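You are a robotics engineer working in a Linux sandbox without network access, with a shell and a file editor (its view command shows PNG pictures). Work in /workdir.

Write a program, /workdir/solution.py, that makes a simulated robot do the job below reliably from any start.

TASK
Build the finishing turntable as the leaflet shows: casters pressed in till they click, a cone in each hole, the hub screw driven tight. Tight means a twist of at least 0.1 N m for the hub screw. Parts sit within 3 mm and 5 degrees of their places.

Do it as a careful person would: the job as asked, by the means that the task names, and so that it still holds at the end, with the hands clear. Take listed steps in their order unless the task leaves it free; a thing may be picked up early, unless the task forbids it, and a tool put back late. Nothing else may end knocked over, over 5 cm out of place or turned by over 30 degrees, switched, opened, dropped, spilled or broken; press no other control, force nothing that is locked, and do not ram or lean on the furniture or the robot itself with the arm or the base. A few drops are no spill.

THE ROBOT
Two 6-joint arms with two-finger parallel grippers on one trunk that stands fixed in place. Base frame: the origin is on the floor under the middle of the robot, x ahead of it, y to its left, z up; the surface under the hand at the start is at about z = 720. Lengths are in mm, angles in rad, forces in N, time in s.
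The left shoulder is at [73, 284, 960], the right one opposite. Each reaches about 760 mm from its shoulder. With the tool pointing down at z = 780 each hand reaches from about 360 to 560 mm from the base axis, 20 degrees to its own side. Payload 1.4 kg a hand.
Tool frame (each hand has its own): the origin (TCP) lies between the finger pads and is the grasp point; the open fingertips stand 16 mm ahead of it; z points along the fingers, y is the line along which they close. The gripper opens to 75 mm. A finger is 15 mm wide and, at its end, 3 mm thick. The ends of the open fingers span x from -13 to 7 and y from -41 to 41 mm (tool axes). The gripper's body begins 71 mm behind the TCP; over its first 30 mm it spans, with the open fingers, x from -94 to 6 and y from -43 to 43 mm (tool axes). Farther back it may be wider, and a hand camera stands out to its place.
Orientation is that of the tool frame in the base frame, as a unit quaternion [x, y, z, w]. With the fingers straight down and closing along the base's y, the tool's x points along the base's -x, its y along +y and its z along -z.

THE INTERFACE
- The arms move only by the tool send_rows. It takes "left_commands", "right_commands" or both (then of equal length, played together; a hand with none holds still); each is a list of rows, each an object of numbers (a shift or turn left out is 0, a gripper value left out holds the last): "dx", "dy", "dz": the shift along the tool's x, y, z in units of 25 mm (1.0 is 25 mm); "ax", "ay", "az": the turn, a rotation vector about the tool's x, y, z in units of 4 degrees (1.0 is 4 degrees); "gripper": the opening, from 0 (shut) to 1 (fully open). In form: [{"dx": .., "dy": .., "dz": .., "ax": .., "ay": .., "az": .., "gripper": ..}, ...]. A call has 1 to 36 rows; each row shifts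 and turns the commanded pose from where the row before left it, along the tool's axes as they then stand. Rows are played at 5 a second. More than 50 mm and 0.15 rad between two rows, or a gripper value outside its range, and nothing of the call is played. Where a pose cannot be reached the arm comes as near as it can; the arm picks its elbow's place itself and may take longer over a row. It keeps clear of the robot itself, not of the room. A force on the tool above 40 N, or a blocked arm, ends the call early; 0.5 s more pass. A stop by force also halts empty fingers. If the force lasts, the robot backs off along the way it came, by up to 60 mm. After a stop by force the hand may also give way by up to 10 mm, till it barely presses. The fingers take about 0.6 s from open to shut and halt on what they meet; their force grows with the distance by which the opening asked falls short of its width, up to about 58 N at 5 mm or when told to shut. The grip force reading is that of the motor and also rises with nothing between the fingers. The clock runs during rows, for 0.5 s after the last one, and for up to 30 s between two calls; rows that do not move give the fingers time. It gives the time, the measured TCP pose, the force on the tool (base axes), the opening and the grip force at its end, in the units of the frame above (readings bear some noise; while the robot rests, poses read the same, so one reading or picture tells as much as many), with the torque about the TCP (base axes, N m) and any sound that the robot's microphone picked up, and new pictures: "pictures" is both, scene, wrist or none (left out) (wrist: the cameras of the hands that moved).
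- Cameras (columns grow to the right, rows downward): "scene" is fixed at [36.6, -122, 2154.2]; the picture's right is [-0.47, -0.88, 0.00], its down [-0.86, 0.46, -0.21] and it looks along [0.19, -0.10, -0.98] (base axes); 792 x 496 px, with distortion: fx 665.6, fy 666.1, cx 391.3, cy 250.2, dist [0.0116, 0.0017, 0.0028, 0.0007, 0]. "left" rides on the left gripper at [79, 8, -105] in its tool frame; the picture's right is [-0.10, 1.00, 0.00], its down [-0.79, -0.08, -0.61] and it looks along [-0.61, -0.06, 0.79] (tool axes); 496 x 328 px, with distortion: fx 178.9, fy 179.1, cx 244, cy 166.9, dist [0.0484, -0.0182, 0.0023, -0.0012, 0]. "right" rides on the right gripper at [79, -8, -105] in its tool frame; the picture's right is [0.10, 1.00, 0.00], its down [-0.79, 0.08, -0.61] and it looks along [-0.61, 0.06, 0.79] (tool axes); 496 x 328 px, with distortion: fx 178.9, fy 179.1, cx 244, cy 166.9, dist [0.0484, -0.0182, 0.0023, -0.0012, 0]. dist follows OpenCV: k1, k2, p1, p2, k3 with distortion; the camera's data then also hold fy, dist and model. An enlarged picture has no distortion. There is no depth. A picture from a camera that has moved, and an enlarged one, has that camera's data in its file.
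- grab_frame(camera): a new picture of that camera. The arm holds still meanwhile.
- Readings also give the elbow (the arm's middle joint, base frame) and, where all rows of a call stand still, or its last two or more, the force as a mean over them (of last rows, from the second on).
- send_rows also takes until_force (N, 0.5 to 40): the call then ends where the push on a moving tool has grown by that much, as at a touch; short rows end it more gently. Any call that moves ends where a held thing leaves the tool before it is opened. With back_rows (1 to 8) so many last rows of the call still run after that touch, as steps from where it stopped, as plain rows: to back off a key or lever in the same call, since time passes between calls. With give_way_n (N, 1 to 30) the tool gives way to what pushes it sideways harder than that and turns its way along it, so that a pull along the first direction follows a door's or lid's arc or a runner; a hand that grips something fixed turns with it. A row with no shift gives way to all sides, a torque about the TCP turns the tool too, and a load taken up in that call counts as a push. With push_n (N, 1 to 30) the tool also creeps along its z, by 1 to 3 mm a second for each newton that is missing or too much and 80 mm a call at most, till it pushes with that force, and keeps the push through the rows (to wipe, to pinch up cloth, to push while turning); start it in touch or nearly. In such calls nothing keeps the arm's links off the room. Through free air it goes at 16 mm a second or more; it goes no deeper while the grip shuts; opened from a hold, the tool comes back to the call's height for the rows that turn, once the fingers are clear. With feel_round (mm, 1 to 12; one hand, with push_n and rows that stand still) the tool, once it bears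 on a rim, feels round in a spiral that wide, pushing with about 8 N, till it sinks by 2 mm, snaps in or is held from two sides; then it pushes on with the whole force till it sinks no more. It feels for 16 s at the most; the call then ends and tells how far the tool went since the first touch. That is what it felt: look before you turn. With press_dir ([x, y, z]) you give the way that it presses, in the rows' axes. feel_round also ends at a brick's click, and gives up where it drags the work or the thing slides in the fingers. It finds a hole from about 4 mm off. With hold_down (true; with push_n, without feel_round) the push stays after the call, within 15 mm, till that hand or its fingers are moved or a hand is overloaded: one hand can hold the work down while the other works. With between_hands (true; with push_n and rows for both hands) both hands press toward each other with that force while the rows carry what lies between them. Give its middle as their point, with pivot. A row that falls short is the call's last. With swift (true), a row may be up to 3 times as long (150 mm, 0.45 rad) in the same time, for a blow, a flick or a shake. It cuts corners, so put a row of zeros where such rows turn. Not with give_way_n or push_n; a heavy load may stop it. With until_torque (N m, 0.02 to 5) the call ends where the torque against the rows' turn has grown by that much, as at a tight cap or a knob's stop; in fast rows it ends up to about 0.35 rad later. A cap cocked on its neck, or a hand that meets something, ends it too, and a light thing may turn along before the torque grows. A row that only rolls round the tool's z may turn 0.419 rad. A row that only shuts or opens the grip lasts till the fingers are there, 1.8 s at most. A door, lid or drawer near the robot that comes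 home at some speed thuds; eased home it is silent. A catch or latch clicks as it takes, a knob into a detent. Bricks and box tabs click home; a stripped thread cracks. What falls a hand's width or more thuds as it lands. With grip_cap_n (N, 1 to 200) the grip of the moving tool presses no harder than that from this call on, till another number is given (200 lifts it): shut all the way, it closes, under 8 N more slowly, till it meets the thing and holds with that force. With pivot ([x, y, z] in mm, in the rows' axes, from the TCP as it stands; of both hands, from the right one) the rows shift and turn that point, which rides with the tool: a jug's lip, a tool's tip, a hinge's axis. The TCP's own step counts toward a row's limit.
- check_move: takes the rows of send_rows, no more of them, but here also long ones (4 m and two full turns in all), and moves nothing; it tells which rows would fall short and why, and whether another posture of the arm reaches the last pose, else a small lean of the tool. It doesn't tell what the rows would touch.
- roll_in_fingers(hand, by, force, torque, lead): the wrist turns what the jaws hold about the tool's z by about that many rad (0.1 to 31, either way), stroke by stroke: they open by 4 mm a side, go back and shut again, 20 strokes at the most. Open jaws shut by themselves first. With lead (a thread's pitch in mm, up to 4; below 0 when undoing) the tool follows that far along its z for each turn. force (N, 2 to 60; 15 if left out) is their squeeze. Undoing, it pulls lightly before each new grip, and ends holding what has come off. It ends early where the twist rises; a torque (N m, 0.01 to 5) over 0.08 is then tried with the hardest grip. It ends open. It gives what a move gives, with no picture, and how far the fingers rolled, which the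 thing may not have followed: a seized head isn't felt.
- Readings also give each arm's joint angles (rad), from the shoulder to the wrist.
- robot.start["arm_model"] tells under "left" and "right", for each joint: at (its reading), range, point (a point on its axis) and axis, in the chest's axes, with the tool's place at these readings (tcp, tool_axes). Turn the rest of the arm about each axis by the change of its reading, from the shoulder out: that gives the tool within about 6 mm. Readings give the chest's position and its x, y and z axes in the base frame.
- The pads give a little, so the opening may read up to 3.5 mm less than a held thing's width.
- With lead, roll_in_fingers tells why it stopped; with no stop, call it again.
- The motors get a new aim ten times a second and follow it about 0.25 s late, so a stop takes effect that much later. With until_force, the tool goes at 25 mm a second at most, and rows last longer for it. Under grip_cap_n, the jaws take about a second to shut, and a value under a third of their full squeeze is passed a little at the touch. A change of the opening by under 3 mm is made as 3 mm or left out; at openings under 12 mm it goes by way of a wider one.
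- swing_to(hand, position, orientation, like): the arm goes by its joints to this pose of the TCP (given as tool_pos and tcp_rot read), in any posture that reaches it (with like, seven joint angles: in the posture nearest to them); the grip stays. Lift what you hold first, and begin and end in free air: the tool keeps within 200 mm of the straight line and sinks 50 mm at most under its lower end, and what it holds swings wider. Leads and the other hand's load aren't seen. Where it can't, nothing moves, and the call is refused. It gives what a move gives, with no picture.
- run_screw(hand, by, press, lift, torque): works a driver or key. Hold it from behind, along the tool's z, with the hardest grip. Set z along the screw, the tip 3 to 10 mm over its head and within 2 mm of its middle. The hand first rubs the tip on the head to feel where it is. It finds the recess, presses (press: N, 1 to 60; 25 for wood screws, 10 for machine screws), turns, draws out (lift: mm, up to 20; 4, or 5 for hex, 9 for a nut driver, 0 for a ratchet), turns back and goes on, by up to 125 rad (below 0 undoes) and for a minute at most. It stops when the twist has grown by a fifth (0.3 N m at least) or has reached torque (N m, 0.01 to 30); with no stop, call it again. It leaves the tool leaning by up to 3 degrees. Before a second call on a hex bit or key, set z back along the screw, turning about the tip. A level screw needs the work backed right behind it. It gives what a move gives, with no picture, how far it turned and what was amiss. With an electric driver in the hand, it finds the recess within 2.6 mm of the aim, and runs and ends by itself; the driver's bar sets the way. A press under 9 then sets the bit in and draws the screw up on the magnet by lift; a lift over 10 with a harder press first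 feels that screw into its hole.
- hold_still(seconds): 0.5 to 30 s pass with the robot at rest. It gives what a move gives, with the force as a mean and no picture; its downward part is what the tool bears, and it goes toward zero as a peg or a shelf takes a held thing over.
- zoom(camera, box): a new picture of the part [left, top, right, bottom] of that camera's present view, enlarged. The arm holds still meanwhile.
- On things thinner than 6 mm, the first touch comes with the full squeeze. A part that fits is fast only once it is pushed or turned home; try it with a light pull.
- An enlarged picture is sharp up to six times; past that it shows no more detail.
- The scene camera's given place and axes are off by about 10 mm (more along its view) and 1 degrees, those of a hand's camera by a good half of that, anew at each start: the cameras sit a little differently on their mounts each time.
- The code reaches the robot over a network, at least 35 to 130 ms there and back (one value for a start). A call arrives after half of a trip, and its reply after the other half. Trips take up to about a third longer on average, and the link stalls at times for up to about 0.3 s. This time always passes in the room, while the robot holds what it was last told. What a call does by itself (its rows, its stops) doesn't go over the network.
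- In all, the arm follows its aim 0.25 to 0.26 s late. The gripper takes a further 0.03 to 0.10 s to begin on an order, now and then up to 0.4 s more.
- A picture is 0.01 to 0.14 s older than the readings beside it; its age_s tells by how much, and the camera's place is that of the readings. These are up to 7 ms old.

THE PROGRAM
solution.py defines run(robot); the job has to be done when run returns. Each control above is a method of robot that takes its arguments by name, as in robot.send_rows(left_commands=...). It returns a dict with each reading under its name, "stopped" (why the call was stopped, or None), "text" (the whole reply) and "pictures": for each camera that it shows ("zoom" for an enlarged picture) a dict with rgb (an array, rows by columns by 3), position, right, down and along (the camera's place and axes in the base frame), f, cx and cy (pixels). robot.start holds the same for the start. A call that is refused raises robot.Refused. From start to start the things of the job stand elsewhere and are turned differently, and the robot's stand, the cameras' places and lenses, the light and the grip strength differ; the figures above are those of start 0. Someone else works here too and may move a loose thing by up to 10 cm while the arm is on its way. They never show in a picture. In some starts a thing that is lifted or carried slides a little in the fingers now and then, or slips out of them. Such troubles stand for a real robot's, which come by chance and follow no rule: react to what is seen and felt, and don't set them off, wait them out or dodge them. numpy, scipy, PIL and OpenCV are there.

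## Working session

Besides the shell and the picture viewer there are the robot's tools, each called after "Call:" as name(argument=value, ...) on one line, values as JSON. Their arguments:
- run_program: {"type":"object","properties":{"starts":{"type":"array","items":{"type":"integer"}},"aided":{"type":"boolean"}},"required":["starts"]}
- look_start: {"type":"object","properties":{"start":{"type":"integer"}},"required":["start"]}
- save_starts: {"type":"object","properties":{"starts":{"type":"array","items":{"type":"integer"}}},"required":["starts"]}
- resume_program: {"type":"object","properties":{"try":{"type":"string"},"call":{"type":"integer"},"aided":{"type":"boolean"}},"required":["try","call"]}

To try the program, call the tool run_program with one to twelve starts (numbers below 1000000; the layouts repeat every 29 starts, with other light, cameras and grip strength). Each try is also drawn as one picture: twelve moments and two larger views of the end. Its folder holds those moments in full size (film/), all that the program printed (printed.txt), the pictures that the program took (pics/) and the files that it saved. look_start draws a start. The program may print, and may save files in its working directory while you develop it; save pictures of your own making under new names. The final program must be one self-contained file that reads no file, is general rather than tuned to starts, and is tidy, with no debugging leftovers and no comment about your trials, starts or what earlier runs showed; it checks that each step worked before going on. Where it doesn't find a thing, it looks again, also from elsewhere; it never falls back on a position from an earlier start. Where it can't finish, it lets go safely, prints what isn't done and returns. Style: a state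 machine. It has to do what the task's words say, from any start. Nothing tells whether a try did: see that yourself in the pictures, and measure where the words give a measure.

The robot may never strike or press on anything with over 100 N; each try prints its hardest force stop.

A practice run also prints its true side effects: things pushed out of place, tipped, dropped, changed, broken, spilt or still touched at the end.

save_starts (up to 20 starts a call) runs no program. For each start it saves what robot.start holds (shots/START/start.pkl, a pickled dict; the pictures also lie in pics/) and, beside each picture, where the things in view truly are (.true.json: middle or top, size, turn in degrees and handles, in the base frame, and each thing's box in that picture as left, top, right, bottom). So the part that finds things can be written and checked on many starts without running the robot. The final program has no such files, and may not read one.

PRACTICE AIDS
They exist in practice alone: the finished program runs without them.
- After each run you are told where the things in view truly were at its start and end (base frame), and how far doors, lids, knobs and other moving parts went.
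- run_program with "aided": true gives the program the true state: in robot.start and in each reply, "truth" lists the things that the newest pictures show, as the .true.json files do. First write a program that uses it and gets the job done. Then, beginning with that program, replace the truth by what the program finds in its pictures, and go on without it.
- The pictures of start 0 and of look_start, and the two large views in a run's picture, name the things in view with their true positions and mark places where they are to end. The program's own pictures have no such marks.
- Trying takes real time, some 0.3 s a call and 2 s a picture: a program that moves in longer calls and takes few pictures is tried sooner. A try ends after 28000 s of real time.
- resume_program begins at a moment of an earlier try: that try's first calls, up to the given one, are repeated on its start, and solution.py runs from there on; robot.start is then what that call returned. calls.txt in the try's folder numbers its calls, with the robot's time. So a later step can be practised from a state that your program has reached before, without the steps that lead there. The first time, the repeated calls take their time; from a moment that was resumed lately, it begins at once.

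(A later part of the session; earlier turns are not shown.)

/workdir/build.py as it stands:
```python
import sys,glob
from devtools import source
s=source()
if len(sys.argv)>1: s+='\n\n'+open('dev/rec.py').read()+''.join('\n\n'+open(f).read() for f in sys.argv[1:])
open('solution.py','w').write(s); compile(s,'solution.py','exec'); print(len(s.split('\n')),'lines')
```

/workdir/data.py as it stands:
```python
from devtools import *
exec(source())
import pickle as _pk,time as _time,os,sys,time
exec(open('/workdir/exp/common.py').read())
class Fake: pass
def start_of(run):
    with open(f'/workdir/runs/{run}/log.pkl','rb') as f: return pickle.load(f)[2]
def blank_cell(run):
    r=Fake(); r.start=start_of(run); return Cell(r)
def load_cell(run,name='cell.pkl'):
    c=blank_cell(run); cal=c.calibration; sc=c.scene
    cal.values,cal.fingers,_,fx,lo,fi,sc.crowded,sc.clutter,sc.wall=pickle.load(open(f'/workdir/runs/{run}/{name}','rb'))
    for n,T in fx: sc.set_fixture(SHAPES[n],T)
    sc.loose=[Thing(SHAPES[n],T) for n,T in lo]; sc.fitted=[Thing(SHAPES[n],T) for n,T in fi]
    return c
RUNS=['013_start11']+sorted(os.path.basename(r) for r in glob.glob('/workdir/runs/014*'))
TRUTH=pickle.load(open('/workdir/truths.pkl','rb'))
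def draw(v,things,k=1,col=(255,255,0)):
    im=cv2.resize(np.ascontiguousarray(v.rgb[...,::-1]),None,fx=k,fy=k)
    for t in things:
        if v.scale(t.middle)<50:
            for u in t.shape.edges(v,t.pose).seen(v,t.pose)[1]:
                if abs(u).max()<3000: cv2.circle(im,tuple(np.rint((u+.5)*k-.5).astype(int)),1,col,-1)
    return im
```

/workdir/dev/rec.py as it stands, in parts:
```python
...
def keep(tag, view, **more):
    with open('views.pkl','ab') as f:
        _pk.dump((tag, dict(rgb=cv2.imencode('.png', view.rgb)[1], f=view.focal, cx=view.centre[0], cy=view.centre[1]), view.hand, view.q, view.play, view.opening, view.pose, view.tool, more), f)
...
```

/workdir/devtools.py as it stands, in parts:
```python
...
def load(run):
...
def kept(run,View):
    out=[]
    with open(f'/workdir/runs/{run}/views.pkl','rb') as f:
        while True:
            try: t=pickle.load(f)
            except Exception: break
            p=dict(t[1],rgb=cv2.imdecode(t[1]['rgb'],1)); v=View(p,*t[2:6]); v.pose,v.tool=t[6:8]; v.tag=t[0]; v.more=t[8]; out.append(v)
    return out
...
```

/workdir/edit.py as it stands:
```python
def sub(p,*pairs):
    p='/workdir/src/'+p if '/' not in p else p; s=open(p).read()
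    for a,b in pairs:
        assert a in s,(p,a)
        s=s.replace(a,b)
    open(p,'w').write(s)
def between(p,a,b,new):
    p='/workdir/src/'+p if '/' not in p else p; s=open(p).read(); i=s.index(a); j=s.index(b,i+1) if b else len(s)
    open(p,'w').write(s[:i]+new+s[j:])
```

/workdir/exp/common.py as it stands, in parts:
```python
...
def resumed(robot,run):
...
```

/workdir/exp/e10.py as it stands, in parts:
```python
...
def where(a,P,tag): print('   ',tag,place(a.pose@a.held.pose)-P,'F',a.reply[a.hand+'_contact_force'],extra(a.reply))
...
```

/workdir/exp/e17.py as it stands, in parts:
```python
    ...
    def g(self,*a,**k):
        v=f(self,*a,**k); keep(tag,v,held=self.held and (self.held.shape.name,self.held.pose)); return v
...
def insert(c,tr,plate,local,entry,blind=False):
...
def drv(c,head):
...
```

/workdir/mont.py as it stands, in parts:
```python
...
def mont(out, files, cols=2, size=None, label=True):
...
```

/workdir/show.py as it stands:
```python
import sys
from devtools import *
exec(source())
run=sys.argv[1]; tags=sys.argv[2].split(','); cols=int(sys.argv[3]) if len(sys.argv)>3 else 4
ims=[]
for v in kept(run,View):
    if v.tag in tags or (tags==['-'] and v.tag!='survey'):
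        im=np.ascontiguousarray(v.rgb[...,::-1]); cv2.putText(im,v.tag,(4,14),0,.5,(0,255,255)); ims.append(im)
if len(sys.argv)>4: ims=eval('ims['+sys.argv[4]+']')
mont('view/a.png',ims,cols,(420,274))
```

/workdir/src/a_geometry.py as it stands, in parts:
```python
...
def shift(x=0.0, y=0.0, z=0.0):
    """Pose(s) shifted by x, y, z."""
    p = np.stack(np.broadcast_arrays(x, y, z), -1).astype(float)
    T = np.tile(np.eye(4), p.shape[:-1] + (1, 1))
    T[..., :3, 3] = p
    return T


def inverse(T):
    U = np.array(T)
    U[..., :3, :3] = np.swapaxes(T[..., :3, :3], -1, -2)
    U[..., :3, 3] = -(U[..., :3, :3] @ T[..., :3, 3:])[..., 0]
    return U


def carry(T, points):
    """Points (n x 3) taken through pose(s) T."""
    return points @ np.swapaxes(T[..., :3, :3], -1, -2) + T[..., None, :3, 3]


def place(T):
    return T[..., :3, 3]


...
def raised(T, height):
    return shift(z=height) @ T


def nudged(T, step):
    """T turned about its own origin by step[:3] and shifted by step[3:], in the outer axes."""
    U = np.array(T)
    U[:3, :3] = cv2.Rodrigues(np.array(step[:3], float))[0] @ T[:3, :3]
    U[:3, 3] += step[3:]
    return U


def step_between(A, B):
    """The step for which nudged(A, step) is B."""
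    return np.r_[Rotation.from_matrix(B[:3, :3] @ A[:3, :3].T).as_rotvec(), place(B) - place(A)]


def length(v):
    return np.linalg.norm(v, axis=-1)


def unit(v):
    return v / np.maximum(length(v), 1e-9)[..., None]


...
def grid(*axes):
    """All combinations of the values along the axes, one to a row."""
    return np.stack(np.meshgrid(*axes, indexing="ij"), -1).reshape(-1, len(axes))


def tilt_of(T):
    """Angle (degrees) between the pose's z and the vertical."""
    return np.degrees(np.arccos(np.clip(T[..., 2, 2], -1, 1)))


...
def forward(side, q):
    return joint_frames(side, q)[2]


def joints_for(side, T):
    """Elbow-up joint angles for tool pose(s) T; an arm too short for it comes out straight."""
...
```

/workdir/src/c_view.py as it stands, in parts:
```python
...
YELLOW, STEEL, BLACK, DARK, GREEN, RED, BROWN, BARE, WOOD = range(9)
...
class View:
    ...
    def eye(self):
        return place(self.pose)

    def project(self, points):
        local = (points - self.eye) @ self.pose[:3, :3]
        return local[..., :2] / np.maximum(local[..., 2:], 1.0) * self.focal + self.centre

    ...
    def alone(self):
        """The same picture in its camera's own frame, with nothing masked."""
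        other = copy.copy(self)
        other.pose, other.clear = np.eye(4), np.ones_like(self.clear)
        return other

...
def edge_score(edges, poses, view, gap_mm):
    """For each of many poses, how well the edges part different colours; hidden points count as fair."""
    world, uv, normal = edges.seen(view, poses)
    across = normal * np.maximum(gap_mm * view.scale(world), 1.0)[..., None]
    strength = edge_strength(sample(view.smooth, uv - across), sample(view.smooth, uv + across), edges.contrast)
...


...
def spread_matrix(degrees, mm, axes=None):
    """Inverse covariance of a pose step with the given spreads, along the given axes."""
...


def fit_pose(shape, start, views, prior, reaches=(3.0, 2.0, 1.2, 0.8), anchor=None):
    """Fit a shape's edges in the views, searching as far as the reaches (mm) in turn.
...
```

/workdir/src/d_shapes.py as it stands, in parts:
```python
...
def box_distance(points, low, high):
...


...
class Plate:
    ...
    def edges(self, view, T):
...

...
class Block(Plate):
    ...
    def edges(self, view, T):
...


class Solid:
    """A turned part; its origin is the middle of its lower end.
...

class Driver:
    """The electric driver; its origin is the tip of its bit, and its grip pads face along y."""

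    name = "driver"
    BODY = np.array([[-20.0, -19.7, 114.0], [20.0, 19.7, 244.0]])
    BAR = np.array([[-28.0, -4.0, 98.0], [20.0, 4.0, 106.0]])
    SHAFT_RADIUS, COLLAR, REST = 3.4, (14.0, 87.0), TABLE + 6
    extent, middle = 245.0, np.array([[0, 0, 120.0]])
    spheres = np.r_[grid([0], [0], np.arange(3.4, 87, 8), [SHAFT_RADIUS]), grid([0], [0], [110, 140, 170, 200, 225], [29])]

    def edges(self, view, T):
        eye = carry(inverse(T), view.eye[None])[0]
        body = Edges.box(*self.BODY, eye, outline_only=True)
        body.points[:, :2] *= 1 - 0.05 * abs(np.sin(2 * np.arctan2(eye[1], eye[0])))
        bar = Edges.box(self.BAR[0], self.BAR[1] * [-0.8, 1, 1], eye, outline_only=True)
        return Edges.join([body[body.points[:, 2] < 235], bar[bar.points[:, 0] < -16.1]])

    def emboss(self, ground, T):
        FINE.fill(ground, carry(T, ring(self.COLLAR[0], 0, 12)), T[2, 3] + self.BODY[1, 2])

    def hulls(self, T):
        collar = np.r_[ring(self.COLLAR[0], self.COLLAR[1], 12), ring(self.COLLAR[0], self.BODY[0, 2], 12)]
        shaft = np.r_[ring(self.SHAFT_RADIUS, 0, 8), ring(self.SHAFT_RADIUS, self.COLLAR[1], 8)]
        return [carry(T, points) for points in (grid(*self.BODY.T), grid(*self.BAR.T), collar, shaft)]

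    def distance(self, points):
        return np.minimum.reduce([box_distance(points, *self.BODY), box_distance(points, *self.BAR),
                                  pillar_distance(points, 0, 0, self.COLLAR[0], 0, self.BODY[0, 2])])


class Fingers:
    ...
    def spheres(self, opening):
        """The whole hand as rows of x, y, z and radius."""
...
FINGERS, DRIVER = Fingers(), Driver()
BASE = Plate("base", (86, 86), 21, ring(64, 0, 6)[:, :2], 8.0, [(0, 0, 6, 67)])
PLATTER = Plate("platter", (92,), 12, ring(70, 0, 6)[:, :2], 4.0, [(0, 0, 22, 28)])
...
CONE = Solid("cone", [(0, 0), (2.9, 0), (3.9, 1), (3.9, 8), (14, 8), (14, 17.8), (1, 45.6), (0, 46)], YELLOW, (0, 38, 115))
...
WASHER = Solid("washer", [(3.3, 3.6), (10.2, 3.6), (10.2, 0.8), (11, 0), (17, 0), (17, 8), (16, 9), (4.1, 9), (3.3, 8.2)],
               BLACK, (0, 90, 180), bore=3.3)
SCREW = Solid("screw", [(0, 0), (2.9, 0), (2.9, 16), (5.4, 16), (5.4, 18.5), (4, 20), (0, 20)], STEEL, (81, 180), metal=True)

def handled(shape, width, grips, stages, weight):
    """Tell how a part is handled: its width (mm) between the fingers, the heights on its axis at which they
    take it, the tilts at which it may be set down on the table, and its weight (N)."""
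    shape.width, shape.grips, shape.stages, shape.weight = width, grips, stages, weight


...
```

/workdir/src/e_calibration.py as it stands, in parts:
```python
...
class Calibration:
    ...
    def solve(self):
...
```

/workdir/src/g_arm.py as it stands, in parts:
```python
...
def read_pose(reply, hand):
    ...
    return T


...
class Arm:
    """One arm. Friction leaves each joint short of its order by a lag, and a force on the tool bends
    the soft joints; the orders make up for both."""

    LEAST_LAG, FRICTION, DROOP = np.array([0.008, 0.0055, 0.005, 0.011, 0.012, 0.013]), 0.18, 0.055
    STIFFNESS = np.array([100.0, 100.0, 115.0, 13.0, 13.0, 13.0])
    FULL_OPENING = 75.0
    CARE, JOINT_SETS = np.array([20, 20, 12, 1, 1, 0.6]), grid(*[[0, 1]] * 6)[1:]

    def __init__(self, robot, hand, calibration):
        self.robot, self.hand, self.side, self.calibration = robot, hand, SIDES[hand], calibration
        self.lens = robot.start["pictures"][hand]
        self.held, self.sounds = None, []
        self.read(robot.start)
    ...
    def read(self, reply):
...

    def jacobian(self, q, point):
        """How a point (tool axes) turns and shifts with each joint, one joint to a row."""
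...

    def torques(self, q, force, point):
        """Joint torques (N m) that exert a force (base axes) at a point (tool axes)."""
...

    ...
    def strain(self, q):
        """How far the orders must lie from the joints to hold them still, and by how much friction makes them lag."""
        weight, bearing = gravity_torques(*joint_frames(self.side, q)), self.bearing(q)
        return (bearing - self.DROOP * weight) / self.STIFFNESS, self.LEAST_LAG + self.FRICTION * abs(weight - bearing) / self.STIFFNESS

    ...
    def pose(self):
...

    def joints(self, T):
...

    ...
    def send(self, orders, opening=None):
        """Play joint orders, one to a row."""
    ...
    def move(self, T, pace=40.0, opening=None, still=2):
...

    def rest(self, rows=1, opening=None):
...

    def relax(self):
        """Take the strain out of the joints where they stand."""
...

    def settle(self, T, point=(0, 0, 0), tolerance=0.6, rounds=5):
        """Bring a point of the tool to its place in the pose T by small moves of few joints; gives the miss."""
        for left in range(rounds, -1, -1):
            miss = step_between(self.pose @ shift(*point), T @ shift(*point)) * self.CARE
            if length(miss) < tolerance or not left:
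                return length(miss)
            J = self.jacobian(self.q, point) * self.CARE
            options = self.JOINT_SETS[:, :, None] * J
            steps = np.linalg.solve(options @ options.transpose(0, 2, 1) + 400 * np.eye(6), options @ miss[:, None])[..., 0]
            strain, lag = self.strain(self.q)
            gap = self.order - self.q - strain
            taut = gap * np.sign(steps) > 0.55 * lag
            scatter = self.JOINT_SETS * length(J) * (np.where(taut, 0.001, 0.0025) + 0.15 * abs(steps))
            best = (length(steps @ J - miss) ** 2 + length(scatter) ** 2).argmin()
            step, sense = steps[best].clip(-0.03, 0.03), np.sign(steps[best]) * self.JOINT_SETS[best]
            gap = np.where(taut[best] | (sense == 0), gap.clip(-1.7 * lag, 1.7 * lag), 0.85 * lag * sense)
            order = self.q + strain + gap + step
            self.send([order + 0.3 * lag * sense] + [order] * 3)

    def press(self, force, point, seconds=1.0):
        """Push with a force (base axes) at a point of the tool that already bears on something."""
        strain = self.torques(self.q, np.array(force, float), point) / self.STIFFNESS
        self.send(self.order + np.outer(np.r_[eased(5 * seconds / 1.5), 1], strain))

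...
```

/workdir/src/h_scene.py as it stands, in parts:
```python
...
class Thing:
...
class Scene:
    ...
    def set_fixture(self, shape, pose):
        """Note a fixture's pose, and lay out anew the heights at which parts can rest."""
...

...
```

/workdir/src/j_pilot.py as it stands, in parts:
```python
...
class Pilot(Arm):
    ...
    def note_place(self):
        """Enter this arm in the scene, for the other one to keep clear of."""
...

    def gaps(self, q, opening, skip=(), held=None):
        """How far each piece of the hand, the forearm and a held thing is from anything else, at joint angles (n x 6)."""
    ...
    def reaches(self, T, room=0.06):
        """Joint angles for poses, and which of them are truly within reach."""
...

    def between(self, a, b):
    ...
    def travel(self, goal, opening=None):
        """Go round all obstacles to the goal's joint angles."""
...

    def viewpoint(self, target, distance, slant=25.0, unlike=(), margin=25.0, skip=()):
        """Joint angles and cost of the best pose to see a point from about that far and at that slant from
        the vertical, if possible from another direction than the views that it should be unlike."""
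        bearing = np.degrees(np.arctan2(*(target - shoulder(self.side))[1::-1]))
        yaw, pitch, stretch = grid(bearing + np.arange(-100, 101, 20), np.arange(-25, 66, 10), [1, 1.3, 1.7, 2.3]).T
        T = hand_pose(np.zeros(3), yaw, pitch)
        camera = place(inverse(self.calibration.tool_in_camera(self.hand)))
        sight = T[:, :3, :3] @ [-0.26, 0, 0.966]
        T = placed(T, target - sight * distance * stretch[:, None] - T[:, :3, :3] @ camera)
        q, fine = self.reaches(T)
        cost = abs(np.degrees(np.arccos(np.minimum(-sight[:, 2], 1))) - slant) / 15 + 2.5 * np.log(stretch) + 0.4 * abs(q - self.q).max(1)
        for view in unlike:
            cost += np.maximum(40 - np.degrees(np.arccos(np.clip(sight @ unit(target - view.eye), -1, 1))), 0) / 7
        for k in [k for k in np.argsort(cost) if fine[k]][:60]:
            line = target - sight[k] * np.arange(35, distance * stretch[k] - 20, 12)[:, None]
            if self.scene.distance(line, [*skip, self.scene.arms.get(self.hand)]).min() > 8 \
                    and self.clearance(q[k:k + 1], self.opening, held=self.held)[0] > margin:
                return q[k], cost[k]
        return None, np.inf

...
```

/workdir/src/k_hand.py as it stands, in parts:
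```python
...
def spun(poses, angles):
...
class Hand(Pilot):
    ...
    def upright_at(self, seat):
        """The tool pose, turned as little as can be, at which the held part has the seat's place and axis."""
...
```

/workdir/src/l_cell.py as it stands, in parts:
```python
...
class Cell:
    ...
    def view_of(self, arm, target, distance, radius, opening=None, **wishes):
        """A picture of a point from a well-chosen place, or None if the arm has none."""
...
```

View /workdir/view/a.png

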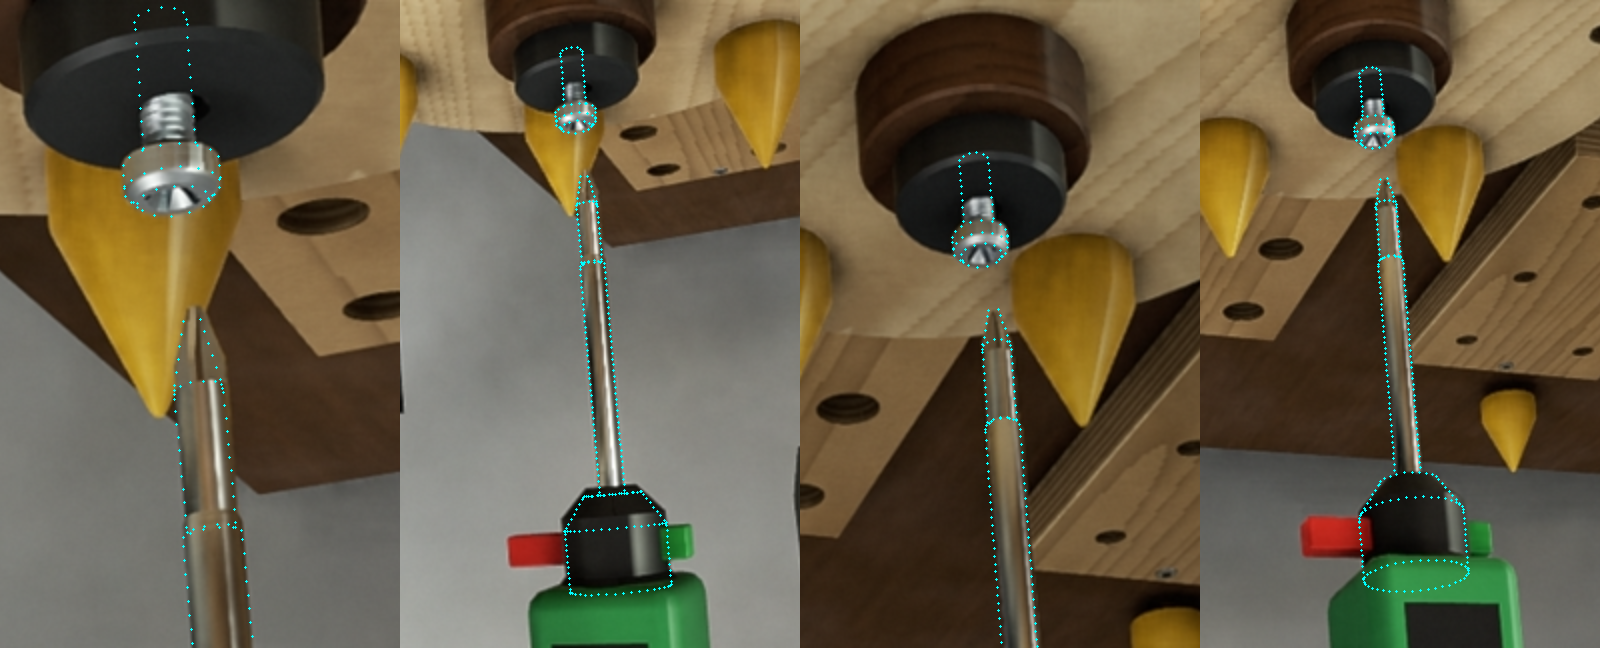

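```bash
cd /workdir; wc -l runs/023_start0/calls.txt; cat > exp/e18.py <<'E'
BIT=Solid("bit",[(0,0),(0.8,0),(2.8,8.5),(2.8,24.5),(3.4,25),(3.4,86),(8.5,86),(14.3,94),(14.3,113),(0,113)],STEEL,(0,),metal=True)
def F(a): return np.array(a.reply[a.hand+'_contact_force']).round()
def find_bit(v,tip,span=12):
    sight=unit((place(tip)-v.eye)*[1,1,0]); side=np.cross([0,0,1],sight)
    poses=np.array([nudged(tip,np.r_[sight*np.radians(l),side*o]) for o,l in grid(np.arange(-span,span,.4),np.arange(-3,3.1,.4))])
    E=BIT.edges(v,tip); E=E[abs(E.tangents[:,2])>.5]; k=edge_score(E,poses,v,.6).argmax()
    return fit_pose(BIT,poses[k],[v],spread_matrix(1,(3,3,2)),(1.5,1,.6))
def fuse(fits,anchor,prior):
    H=prior+sum(f.information for f in fits); return nudged(anchor,np.linalg.solve(H,sum(f.information@step_between(anchor,f.pose) for f in fits)))
def align(v,S):
    f=fit_pose(SCREW,S,[v],spread_matrix(1,(3,3,.3)),(4,2.5,1.5,1,.6)); d=carry(S,np.array([[0,0,18]]))[0]-carry(f.pose,np.array([[0,0,18]]))[0]
    s=unit(place(S)-v.eye); v.pose=shift(*(d-s*(d@s)))@v.pose; return f
def tr(c):
    return [(t['name'][-9:],t['centre'],t['yaw'],t.get('tilt')) for t in c.robot.truth if 'screw' in t['name'] or 'base' in t['name']]
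def go(robot):
    c=resumed(robot,'018_start0'); sc=c.scene; B=sc.fixtures[BASE]; a=c.arms['right']; L=c.arms['left']
    H,head,P0,D0,a.order,L.order=_pk.load(open('/workdir/runs/023_start0/drv.pkl','rb')); a.anchored=L.anchored=True
    sc.fixtures.pop(DRIVER); sc.set_fixture(PLATTER,head@shift(z=-51.5)); P=sc.fixtures[PLATTER]; a.held=Thing(DRIVER,H); a.note_place()
    sc.fitted=[Thing(CONE,P.pose@shift(*h,4)) for h in PLATTER.holes]; S=head@shift(z=-23); top=S@shift(z=20)
    v=L.look(place(head)+[0,0,40],75); V=[v]; q=L.viewpoint(place(head)+[0,0,10],200,slant=65,unlike=V)[0]; L.travel(q); V.append(L.look(place(head)+[0,0,40],75))
    for v in V: align(v,S)
    tip=a.pose@a.held.pose; fits=[find_bit(v,tip) for v in V]; T=fuse(fits,tip,spread_matrix(3,8)); print('bit',step_between(tip,T),[f.support for f in fits]); a.held.pose=inverse(a.pose)@T
    def look(tag):
        v=L.look(place(head)+[0,0,30],60); keep(tag,v); f=align(v,S); tip=a.pose@a.held.pose; g=find_bit(v,tip,5); print('   seen',tag,place(g.pose)-place(top),'model',place(tip)-place(top),tilt_of(g.pose),tr(c))
    G=a.upright_at(top); pt=place(a.held.pose); a.move(raised(G,4),5); print('moved',a.foot-place(top)); 
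    for k in range(6):
        m=a.settle(raised(G,2.5),pt,.6,1); print(' settle',m,a.foot-place(top))
        if m<.7: break
    look('hover'); print('call',robot.n); _pk.dump((a.held.pose,head,P0,D0,a.order,L.order),open('drv.pkl','wb'))
    a.move(raised(G,-4),3); print('down',a.foot-place(top),F(a),a.sounds); look('down')
    for k in range(6):
        a.press([0,0,-3],pt,.5); print('press',3*k+3,a.foot-place(top),F(a),a.reply['right_ft_torque'],a.sounds,robot.t); a.sounds=[]; look('p%d'%k)
    for k in range(3):
        a.rest(8); print('rest',a.foot-place(top),F(a),a.reply['right_ft_torque'],a.sounds,robot.t); a.sounds=[]; look('r%d'%k)
    a.relax(); a.move(raised(G,15),8); print('up',a.foot-place(top),F(a),a.sounds); look('up')
E
python build.py exp/common.py exp/e18.py
```

```text
622 runs/023_start0/calls.txt
1897 lines
```

Call:
resume_program(try="023_start0", call=621, aided=true)

```text
start 0: the program ran to its end; ended at 949 s after 8 calls; force stops 0; side effects: tt tool power is still touched; picture: runs/024_start0/film.png
truly, at the start (base frame, mm): turntable base middle [307.0, -278.0, 753.0], turned -97.0 degrees; bronze sleeve middle [296.0, -105.0, 743.0], turned -159.0 degrees; turntable platter middle [468.0, 76.0, 734.0], turned 76.0 degrees; hub washer middle [234.0, -39.0, 724.0], turned 177.0 degrees; painting cone middle [497.0, -128.0, 743.0], turned -64.0 degrees; painting cone middle [590.0, -493.0, 730.0], turned 121.0 degrees; painting cone middle [595.0, -528.0, 743.0], turned 140.0 degrees; painting cone middle [568.0, -197.0, 743.0], turned 105.0 degrees; painting cone middle [507.0, -596.0, 743.0], turned 40.0 degrees; painting cone middle [340.0, -625.0, 743.0], turned 41.0 degrees; ball caster middle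 [307.0, -571.0, 732.0], turned -16.0 degrees; ball caster middle [412.0, -153.0, 732.0], turned 96.0 degrees; ball caster middle [458.0, -255.0, 732.0], turned 107.0 degrees; ball caster middle [445.0, -327.0, 732.0], turned 103.0 degrees; ball caster middle [499.0, -281.0, 732.0], turned 5.0 degrees; ball caster middle [227.0, -523.0, 732.0], turned -143.0 degrees
truly, at the end (base frame, mm): turntable base middle [307.0, -278.0, 753.0], turned -97.0 degrees; turntable platter middle [307.0, -278.0, 769.0], turned 70.0 degrees; hub washer middle [308.0, -279.0, 788.0], turned 83.0 degrees; painting cone middle [238.0, -290.0, 782.0], turned -20.0 degrees; painting cone middle [590.0, -493.0, 730.0], turned 121.0 degrees; painting cone middle [595.0, -528.0, 743.0], turned 140.0 degrees; painting cone middle [352.0, -332.0, 782.0], turned 88.0 degrees; painting cone middle [507.0, -596.0, 743.0], turned 40.0 degrees; painting cone middle [284.0, -344.0, 782.0], turned 46.0 degrees; hub screw middle [307.0, -278.0, 793.0], turned 50.0 degrees; green electric screwdriver middle [307.0, -276.0, 959.0], turned -88.0 degrees; green electric screwdriver direction bar middle [303.0, -278.0, 908.0], slid to 5.0 (shut -5.0, open 5.0); green electric screwdriver shaft middle [308.0, -278.0, 855.0], turned to 0.0 degrees (shut 0.0, open 360.0)
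truly, parts that move: green electric screwdriver direction bar slides from -5 (shut) to 5 (open) mm: 5 at the start, 5 to 5 on the way, 5 at the end; green electric screwdriver shaft turns from 0 (shut) to 360 (open) degrees: -0 at the start, -0 to -0 on the way, 0 at the end
```

```bash
cd /workdir; sed 's/  */ /g; s/np.float64//g' runs/024_start0/out.txt | head -80;  python show.py 024_start0 - 4
```

```text
bit [ 0.01 0.01 -0. 5.66 2.21 0.01] [0.5036962401151451, 0.6188107488765586]
moved [ 9.24 1.65 10.07]
 settle 2.9040504689881805 [-2.21 -1.7 1.16]
 settle 8.528977762402187 [8.21 0.23 6.23]
 settle 0.4660315442973058 [-0.22 0.14 2. ]
Traceback (most recent call last):
 File "solution.py", line 1830, in run
 try: go(robot)
 ~~^^^^^^^
 File "solution.py", line 1890, in go
 look('hover'); print('call',robot.n); _pk.dump((a.held.pose,head,P0,D0,a.order,L.order),open('drv.pkl','wb'))
 ~~~~^^^^^^^^^
 File "solution.py", line 1885, in look
 v=L.look(place(head)+[0,0,30],60); keep(tag,v); f=align(v,S); tip=a.pose@a.held.pose; g=find_bit(v,tip,5); print(' seen',tag,place(g.pose)-place(top),'model',place(tip)-place(top),tilt_of(g.pose),tr(c))
 ~~^^^
 File "solution.py", line 1875, in tr
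 return [(t['name'][-9:],t['centre'],t['yaw'],t.get('tilt')) for t in c.robot.truth if 'screw' in t['name'] or 'base' in t['name']]
 ~^^^^^^^
KeyError: 'yaw'
```

```bash
cd /workdir; cat > t14.py <<'E'
from data import *
np.set_printoptions(precision=1)
run=sys.argv[1]
c=load_cell('018_start0'); a=c.arms['right']; H,_,_,_,o,_=pickle.load(open(f'runs/{sys.argv[2]}/drv.pkl','rb')); a.held=Thing(DRIVER,H)
L=load(run); T=forward(-1,o); pq=joints_for(-1,read_pose(L[0][2],'right'))
for n,k,r in L:
    if n=='send_rows' and 'right_commands' in k:
        for row in k['right_commands']: T=T@nudged(np.eye(4),np.r_[np.radians([row.get(a,0)*4 for a in('ax','ay','az')]),[row.get(a,0)*25 for a in('dx','dy','dz')]])
        o2=joints_for(-1,T); q=joints_for(-1,read_pose(r,'right')); st,lag=a.strain(q)
        print(len(k['right_commands']),'do',1e3*(o2-o),'dq',1e3*(q-pq),'gap',1e3*(o2-q-st),r['right_contact_force']); pq=q; o=o2
print('lag',1e3*lag,q); print(a.jacobian(q,place(H))[:,3:])
E
python t14.py 024_start0 023_start0
```

```text
6 do [ 31.7 -41.6  49.3 -83.6  32.5 -19.4] dq [ 17.2 -34.8  39.9 -48.9  17.2  -3.6] gap [ 12.8  -4.5  21.  -14.6  18.8 -12.2] [0.6, -1.8, -0.2]
4 do [-0.  -0.   9.4 61.8 -0.  -1. ] dq [ 2.  -3.1 14.5 23.4  2.9 -6.2] gap [10.8 -1.8 15.6 20.8 15.5 -6.5] [1.4, -1.2, -1.7]
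4 do [  5.2  -0.    0.  -60.6   0.    0. ] dq [  1.3  -2.3   2.3 -31.9  -1.7  -2.3] gap [14.6  0.8 13.6 -5.1 17.4 -4.4] [0.3, -1.1, -1.7]
4 do [ 3.  -0.   0.  56.9  0.   0. ] dq [11.5  1.2 -0.6 25.3  6.5  0.8] gap [ 6.1 -0.6 13.9 24.2 10.6 -4.9] [-0.1, -0.4, -3.2]
lag [ 8.   6.8 17.  36.4 12.9 13.2] [ 0.2 -0.8  2.5  0.5  1.7  0.1]
[[ -31.9  250.3    0. ]
 [-148.2  -25.6 -232. ]
 [-322.7  -55.8 -427.8]
 [-363.5  -62.9 -179. ]
 [  39.  -280.     6.4]
 [   1.5  204.     6.2]]
```

```bash
cd /workdir; python - <<'E'
from edit import *
sub('g_arm.py',
("""    LEAST_LAG, FRICTION, DROOP = np.array([0.008, 0.0055, 0.005, 0.011, 0.012, 0.013]), 0.18, 0.055
""","""    LEAST_LAG = np.array([0.008, 0.0055, 0.008, 0.011, 0.013, 0.0125])
    LAG_BY_TORQUE = np.array([0, 0.0018, 0.0012, 0.0045, 0.010, 0])
    DROOP = np.array([0, 0.00055, 0.0002, 0, 0, 0])
"""),
("return (bearing - self.DROOP * weight) / self.STIFFNESS, self.LEAST_LAG + self.FRICTION * abs(weight - bearing) / self.STIFFNESS",
 "return bearing / self.STIFFNESS - self.DROOP * weight, self.LEAST_LAG + self.LAG_BY_TORQUE * abs(weight - bearing)"))
sub('./exp/e18.py',("t['yaw'],t.get('tilt')","t.get('yaw'),t.get('tilt'),t.get('value')"))
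E
python build.py exp/common.py exp/e18.py
```

```text
1899 lines
```

Call:
resume_program(try="023_start0", call=621, aided=true)

```text
start 0: the program ran to its end; ended at 959 s after 18 calls; force stops 0; side effects: tt tool power is still touched; tt tool power does not stay where it was left; picture: runs/025_start0/film.png
truly, at the start (base frame, mm): turntable base middle [307.0, -278.0, 753.0], turned -97.0 degrees; bronze sleeve middle [296.0, -105.0, 743.0], turned -159.0 degrees; turntable platter middle [468.0, 76.0, 734.0], turned 76.0 degrees; hub washer middle [234.0, -39.0, 724.0], turned 177.0 degrees; painting cone middle [497.0, -128.0, 743.0], turned -64.0 degrees; painting cone middle [590.0, -493.0, 730.0], turned 121.0 degrees; painting cone middle [595.0, -528.0, 743.0], turned 140.0 degrees; painting cone middle [568.0, -197.0, 743.0], turned 105.0 degrees; painting cone middle [507.0, -596.0, 743.0], turned 40.0 degrees; painting cone middle [340.0, -625.0, 743.0], turned 41.0 degrees; ball caster middle [307.0, -571.0, 732.0], turned -16.0 degrees; ball caster middle [412.0, -153.0, 732.0], turned 96.0 degrees; ball caster middle [458.0, -255.0, 732.0], turned 107.0 degrees; ball caster middle [445.0, -327.0, 732.0], turned 103.0 degrees; ball caster middle [499.0, -281.0, 732.0], turned 5.0 degrees; ball caster middle [227.0, -523.0, 732.0], turned -143.0 degrees
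truly, at the end (base frame, mm): turntable base middle [307.0, -278.0, 753.0], turned -97.0 degrees; turntable platter middle [308.0, -278.0, 769.0], turned 70.0 degrees; hub washer middle [308.0, -279.0, 788.0], turned 83.0 degrees; painting cone middle [238.0, -290.0, 782.0], turned -20.0 degrees; painting cone middle [590.0, -493.0, 730.0], turned 121.0 degrees; painting cone middle [595.0, -528.0, 743.0], turned 140.0 degrees; painting cone middle [352.0, -332.0, 782.0], turned 88.0 degrees; painting cone middle [507.0, -596.0, 743.0], turned 40.0 degrees; painting cone middle [284.0, -344.0, 782.0], turned 46.0 degrees; hub screw middle [307.0, -278.0, 792.0], turned 76.0 degrees; green electric screwdriver middle [309.0, -274.0, 954.0], turned -87.0 degrees; green electric screwdriver direction bar middle [303.0, -275.0, 904.0], slid to 5.0 (shut -5.0, open 5.0); green electric screwdriver shaft middle [308.0, -275.0, 850.0], turned to -341.5 degrees (shut 0.0, open 360.0)
truly, parts that move: green electric screwdriver direction bar slides from -5 (shut) to 5 (open) mm: 5 at the start, 5 to 5 on the way, 5 at the end; green electric screwdriver shaft turns from 0 (shut) to 360 (open) degrees: 0 at the start, -341.5 to 0 on the way, -341.5 at the end
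```

```bash
cd /workdir; sed 's/  */ /g; s/np.float64//g; s/, None//g' runs/025_start0/out.txt | head -80;  python show.py 025_start0 - 4
```

```text
bit [ 0.01 0.01 -0.01 6.38 1.26 0.04] [0.4984898299991506, 0.6205926764551308]
moved [2.48 1.34 6.49]
 settle 2.160352803856894 [-0.61 -1.92 1.21]
 settle 1.4770944737955307 [1.21 0.13 3.75]
 settle 1.0597255755199662 [0.36 0.93 2.27]
 settle 0.678324265208731 [0.34 0.44 2.17]
 seen hover [2.05 1.45 2.29] model [0.34 0.44 2.17] 1.02625017107578 [('able base', [307.0, -278.0, 753.0], -97.0, 0), ('hub screw', [307.0, -278.0, 793.0], 50.0, 0), ('rewdriver', [306.0, -278.0, 959.0], -89.0, 1), ('ver shaft', [308.0, -278.0, 855.0]), ('ction bar', [302.0, -278.0, 909.0])]
call 9
down [ 0.97 2.44 -2. ] [-1. -0. 0.] []
 seen down [ 2.32 3.42 -1.82] model [ 0.97 2.44 -2. ] 0.7686593961106947 [('able base', [307.0, -278.0, 753.0], -97.0, 0), ('hub screw', [307.0, -278.0, 793.0], 50.0, 0), ('rewdriver', [307.0, -276.0, 955.0], -88.0, 1), ('ction bar', [303.0, -276.0, 905.0]), ('ver shaft', [309.0, -276.0, 851.0])]
press 3 [ 1.72 1.64 -1.95] [-0. -1. 2.] [-0.05, 0.14, 0.06] [] 954.5
 seen p0 [ 2.98 3.25 -1.77] model [ 1.72 1.64 -1.95] 0.8300861624341803 [('able base', [307.0, -278.0, 753.0], -97.0, 0), ('hub screw', [307.0, -278.0, 792.0], 33.0, 0), ('rewdriver', [308.0, -275.0, 955.0], -88.0, 1), ('ction bar', [304.0, -276.0, 905.0]), ('ver shaft', [309.0, -276.0, 851.0])]
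press 6 [ 0.31 -0.03 -4.51] [-0. -2. 4.] [-0.06, 0.13, 0.03] [] 956.0
 seen p1 [ 2.47 -1.44 -4.17] model [ 0.31 -0.03 -4.51] 0.9460971544403001 [('able base', [307.0, -278.0, 753.0], -97.0, 0), ('hub screw', [307.0, -278.0, 792.0], 9.0, 0), ('rewdriver', [308.0, -276.0, 955.0], -88.0, 1), ('ction bar', [304.0, -277.0, 904.0]), ('ver shaft', [310.0, -277.0, 851.0])]
press 9 [ 1.21 0.5 -5.9 ] [ 1. -2. 3.] [-0.03, -0.28, 0.05] [] 957.5
 seen p2 [-1.25 0.51 -5.22] model [ 1.21 0.5 -5.9 ] 0.7116534792531087 [('able base', [307.0, -278.0, 753.0], -97.0, 0), ('hub screw', [307.0, -278.0, 792.0], 91.0, 0), ('rewdriver', [308.0, -274.0, 954.0], -87.0, 0), ('ction bar', [303.0, -275.0, 904.0]), ('ver shaft', [307.0, -275.0, 850.0])]
Traceback (most recent call last):
 File "solution.py", line 1832, in run
 try: go(robot)
 ~~^^^^^^^
 File "solution.py", line 1895, in go
 a.press([0,0,-3],pt,.5); print('press',3*k+3,a.foot-place(top),F(a),a.reply['right_ft_torque'],a.sounds,robot.t); a.sounds=[]; look('p%d'%k)
 ~~~~~~~^^^^^^^^^^^^^^^^
 File "solution.py", line 1133, in press
 self.send(self.order + np.outer(np.r_[eased(5 * seconds / 1.5), 1], strain))
 ~~~~~~~~~^^^^^^^^^^^^^^^^^^^^^^^^^^^^^^^^^^^^^^^^^^^^^^^^^^^^^^^^^^^^^^^^^^^
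 File "solution.py", line 1079, in send
 raise Trouble(f"the {self.hand} arm was stopped: {reasons[0]}")
<run_path>.Trouble: the right arm was stopped: row 2 (row 2: the arm would meet the robot's body; short by 3.0 mm and 0.017 rad)
```

```bash
cd /workdir; python - <<'E'
import sys; sys.path.insert(0,'/workdir')
from data import *
V=kept('025_start0',View); H,head,*_=pickle.load(open('runs/023_start0/drv.pkl','rb')); ims=[]
for v in V:
    u=v.project(place(head)); ims.append(cv2.resize(cv2.getRectSubPix(np.ascontiguousarray(v.rgb[...,::-1]),(90,110),(float(u[0]),float(u[1]))),None,fx=3.5,fy=3.5,interpolation=cv2.INTER_CUBIC)); print(v.eye)
mont('view/a.png',ims,5)
E
python t14.py 025_start0 023_start0
```

```text
[365.3  -96.95 848.67]
[365.29 -97.32 848.8 ]
[365.41 -97.43 848.81]
[365.27 -97.85 849.16]
[365.25 -98.1  849.28]
6 do [ 32.2 -47.8  53.6 -60.   32.7  12.3] dq [ 24.2 -42.4  44.7 -29.4  23.    5.9] gap [  9.9  -2.   18.2 -16.9  18.1  11.1] [0.0, -1.5, -1.1]
4 do [-0.   0.   8.6 -0.   3.2 -0. ] dq [-0.4 -2.9 16.3 -3.2  9.2 -0.1] gap [ 10.3   0.8  10.4 -14.5  11.7  11.4] [0.8, 0.4, -2.3]
4 do [  0.  -11.1  -0.   -0.    0.    8.9] dq [ -0.2 -11.8   0.7  -0.6   0.7  10. ] gap [ 10.5   1.4   9.8 -12.9  11.2  10. ] [0.7, -0.9, -2.1]
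4 do [ 0.  -0.   3.4  0.   0.   0. ] dq [ 1.4 -0.5  4.3 -1.3 -1.9  0.2] gap [  9.1   1.9   8.9 -11.7  13.2   9.7] [0.3, -1.7, -1.9]
4 do [-0. -0.  0.  0.  3. -0.] dq [0.9 0.1 0.2 0.  3.4 1.3] gap [  8.3   1.8   8.7 -11.8  12.7   8.4] [0.7, -0.9, -3.2]
7 do [ -0.   22.1  21.4 -26.9 -36.  -36. ] dq [  1.4   5.9  14.  -17.4 -16.7 -14.5] gap [  6.9  18.1  16.1 -21.6  -6.4 -13. ] [-1.2, -0.3, 0.5]
4 do [ 0.   7.2 11.4 43.7 -0.7 -2.5] dq [ 0.4  2.5 -0.2 -0.8 -2.8 -9.3] gap [ 6.4 22.8 27.7 22.7 -4.3 -6. ] [-0.5, -0.7, 1.6]
4 do [-0.   7.2 11.4 43.5 -0.8 -2.2] dq [ 2.6 10.7  1.  -1.3  3.5 -5.4] gap [ 3.8 19.4 38.  66.5 -8.9 -2.6] [-0.1, -1.7, 3.5]
4 do [ 0.   7.1 11.3 42.5 -1.1 -1.9] dq [ 2.1 -1.9  8.  -9.3 -4.4 -7.1] gap [  1.7  28.4  41.4 118.6  -5.5   2.8] [1.2, -1.9, 3.2]
4 do [-0.   7.2 11.4 42.8 -1.1 -1.7] dq [-1.2  1.7  0.5 -2.2 -1.  -0.7] gap [  3.   33.9  52.3 163.6  -5.6   1.8] [1.8, -0.9, 2.0]
lag [ 8.   6.8 17.3 19.2 13.6 12.5] [ 0.2 -0.8  2.5  0.5  1.7  0.1]
[[ -33.6  250.8    0. ]
 [-156.8  -26.4 -232.9]
 [-331.3  -55.8 -428.8]
 [-363.9  -61.3 -178.8]
 [  40.  -279.7    4.8]
 [  -1.4  204.     6.5]]
```

View /workdir/view/a.png

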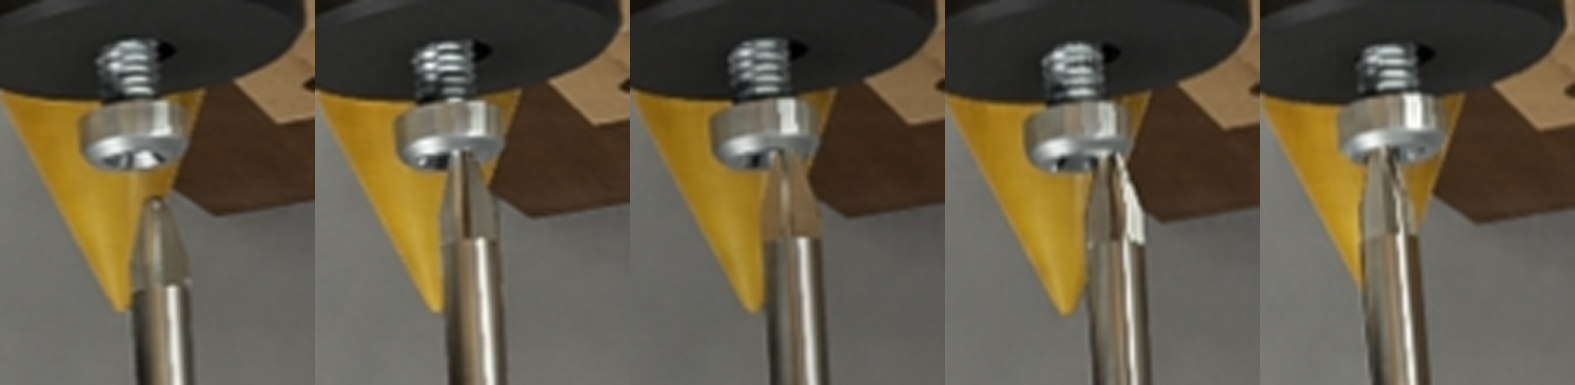

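```bash
cd /workdir; python - <<'E'
from edit import *
between('g_arm.py','    def settle(','    def press(','''    def miss(self, T, point):
        return step_between(self.pose @ shift(*point), T @ shift(*point)) * self.CARE

    def nudge(self, T, point, rows=1):
        """Bring a point of the tool toward its place in the pose T by a small move of those joints that do it best."""
        miss, J = self.miss(T, point), self.jacobian(self.q, point) * self.CARE
        options = self.JOINT_SETS[:, :, None] * J
        steps = np.linalg.solve(options @ options.transpose(0, 2, 1) + 200 * np.eye(6), options @ miss[:, None])[..., 0]
        strain, lag = self.strain(self.q)
        gap = self.order - self.q - strain
        taut = gap * np.sign(steps) > 0.55 * lag
        scatter = self.JOINT_SETS * length(J) * (np.where(taut, 0.001, 0.0025) + 0.12 * abs(steps))
        best = (length(steps @ J - miss) ** 2 + length(scatter) ** 2).argmin()
        step, sense = steps[best] / max(abs(steps[best]).max() / 0.045, 1), np.sign(steps[best]) * self.JOINT_SETS[best]
        start = self.q + strain + np.where(taut[best] | (sense == 0), gap.clip(-1.7 * lag, 1.7 * lag), 0.8 * lag * sense)
        ramp_up = start + np.outer(np.linspace(0, 1, rows)[:-1], step)
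        self.send([*ramp_up, start + step + 0.3 * lag * sense] + [start + step] * 3)

    def settle(self, T, point=(0, 0, 0), tolerance=0.6, rounds=5):
        """Nudge till the point is in its place; gives the miss that is left."""
        for _ in range(rounds):
            if length(self.miss(T, point)) < tolerance:
                break
            self.nudge(T, point)
        return length(self.miss(T, point))

''')
sub('j_pilot.py',("unlike=(), margin=25.0, skip=()):","unlike=(), apart=40.0, margin=25.0, skip=()):"),
 ("np.maximum(40 - np.degrees(","np.maximum(apart - np.degrees("))
sub('d_shapes.py',("class Driver:",'''class Rod(Solid):
    """A turned part that is told by its lengthwise edges alone."""

    def edges(self, view, T):
        edges = super().edges(view, T)
        return edges[abs(edges.tangents[:, 2]) > 0.9]


class Driver:'''),
("""

def handled(""","""HEAD = Solid("screw head", [(0, 13), (2.9, 13), *SCREW.profile[2:]], STEEL, ())
BIT = Solid("bit", [(0, 0), (0.8, 0), (2.8, 8.5), (2.8, 24.5), (3.4, 25), (3.4, 86), (8.5, 86), (14.3, 94), (14.3, 113), (0, 113)], STEEL, ())
SHAFT = Rod("shaft", BIT.profile, STEEL, ())


def handled("""))
E
cat > exp/e19.py <<'E'
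def F(a): return np.array(a.reply[a.hand+'_contact_force']).round()
def tr(c):
    return [(t['name'][-9:],t['centre'],t.get('yaw'),t.get('tilt')) for t in c.robot.truth if 'hub screw' in t['name'] or 'shaft' in t['name']]
def pin(view, shape, pose, others=(), span=7.0):
    across = np.arange(-span, span + 0.1, 0.7)
    moves = shift(*(grid(across, across, [0]) @ view.pose[:3, :3].T).T)
    scores = sum(edge_score(s.edges(view, T), moves @ T, view, 0.8) for s, T in [(shape, pose), *others])
    view.pose = inverse(moves[scores.argmax()]) @ view.pose
    fit = fit_pose(shape, pose, [view], spread_matrix(1, (2, 2, 0.3), view.pose[:3, :3]), (2.0, 1.2, 0.8, 0.6))
    view.pose = shift(*(carry(pose, shape.middle) - carry(fit.pose, shape.middle))[0]) @ view.pose
    return fit.support
def find_bit(views, guess, span):
    lines = []
    for view in views:
        sight = unit((place(guess) - view.eye) * [1, 1, 0]); side = np.cross([0, 0, 1], sight)
        steps = np.array([np.r_[sight * np.radians(lean), side * offset] for offset, lean in grid(np.arange(-span, span, 0.4), np.arange(-3, 3.1, 0.4))])
        poses = np.array([nudged(guess, step) for step in steps])
        lines.append(fit_pose(SHAFT, poses[edge_score(SHAFT.edges(view, guess), poses, view, 0.6).argmax()], [view], spread_matrix(1, (3, 3, 0.1)), (1.5, 1, 0.6)))
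    prior = spread_matrix(4, (10, 10, 0.01))
    pose = nudged(guess, np.linalg.solve(prior + sum(l.information for l in lines), sum(l.information @ step_between(guess, l.pose) for l in lines)))
    poses = pose @ shift(z=np.arange(-span, span, 0.4))
    pose = poses[sum(edge_score(BIT.edges(view, pose), poses, view, 0.8) for view in views).argmax()]
    pose = fit_pose(BIT, pose, views, spread_matrix(0.01, (0.01, 0.01, 2)), (1.5, 1, 0.6)).pose
    return pose, min(l.support for l in lines)
def go(robot):
    c=resumed(robot,'018_start0'); sc=c.scene; B=sc.fixtures[BASE]; a=c.arms['right']; L=c.arms['left']
    H,head,P0,D0,a.order,L.order=_pk.load(open('/workdir/runs/023_start0/drv.pkl','rb')); a.anchored=L.anchored=True
    sc.fixtures.pop(DRIVER); sc.set_fixture(PLATTER,head@shift(z=-51.5)); P=sc.fixtures[PLATTER]; a.held=Thing(DRIVER,H); a.note_place()
    sc.fitted=[Thing(CONE,P.pose@shift(*h,4)) for h in PLATTER.holes]; S=head@shift(z=-23); top=S@shift(z=20); W=P.pose@shift(z=28.4); pt=place(H)
    T=spun(top,np.arange(0,360,10))@inverse(H); q,fine=a.reaches(T,.25); qs=q+a.torques(q,[0,0,-14],pt)/a.STIFFNESS
    g=np.minimum(a.gaps(q,42).min(1),(box_distance(carry(forward(-1,qs),FINGERS.spheres(42)[:,:3]),*sc.SHELF)-FINGERS.spheres(42)[:,3]).min(1)); print(np.c_[q,g,length(a.jacobian(q,pt)[:,3:,5])][fine])
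    k=np.where(fine,np.minimum(g,20)-5*abs(q[:,5]),-99).argmax(); a.travel(a.joints(raised(T[k],12))); print(q[k])
    posts=[]
    for k in range(2):
        posts.append(c.view_of(L,place(top),220,70,slant=65,unlike=posts,apart=70))
    print([v.eye for v in posts]); posts=[v.q for v in posts]
    def measure(span=5):
        V=[]; posts.reverse()
        for q in posts:
            if abs(q-L.q).max()>.05: L.travel(q)
            V.append(L.look(place(top)+[0,0,45],75)); s=pin(V[-1],HEAD,S,[(WASHER,W)]); keep('m',V[-1])
        a.read(L.reply); tip=a.pose@a.held.pose; T,s2=find_bit(V,tip,span); a.held.pose=inverse(a.pose)@T; e=place(T)-place(top)
        print('seen',e,'model',place(tip)-place(top),'tilt %.1f s %.2f %.2f'%(tilt_of(T),s,s2),tr(c),robot.t); return e
    e=measure(14)
    for k in range(10):
        G=a.upright_at(top); pt=place(a.held.pose)
        if length(e[:2])<1.3 and e[2]<-1.8: break
        if length(e[:2])<.9 and 0<e[2]<2.5: a.nudge(raised(G,-5),pt,5); print(' down',a.foot-place(top),F(a),a.sounds)
        else:
            if e[2]<0 or e[2]>7: a.move(raised(G,4),5)
            print(' settle',a.settle(raised(G,1.3),pt,.5,6),a.foot-place(top))
        e=measure()
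    print('call',robot.n); _pk.dump((a.held.pose,head,P0,D0,a.order,L.order),open('drv.pkl','wb'))
    def look(tag):
        v=L.look(place(top),30); keep(tag,v); print('   ',tag,a.foot-place(top),F(a),a.reply['right_ft_torque'],a.sounds,robot.t,tr(c)); a.sounds=[]
    for k in range(3): a.press([0,0,-4],pt,.5); look('p%d'%k)
    for k in range(6): a.rest(8); look('r%d'%k)
    a.relax(); a.move(raised(a.pose,15),8); look('up')
E
python build.py exp/common.py exp/e19.py
```

```text
1940 lines
```

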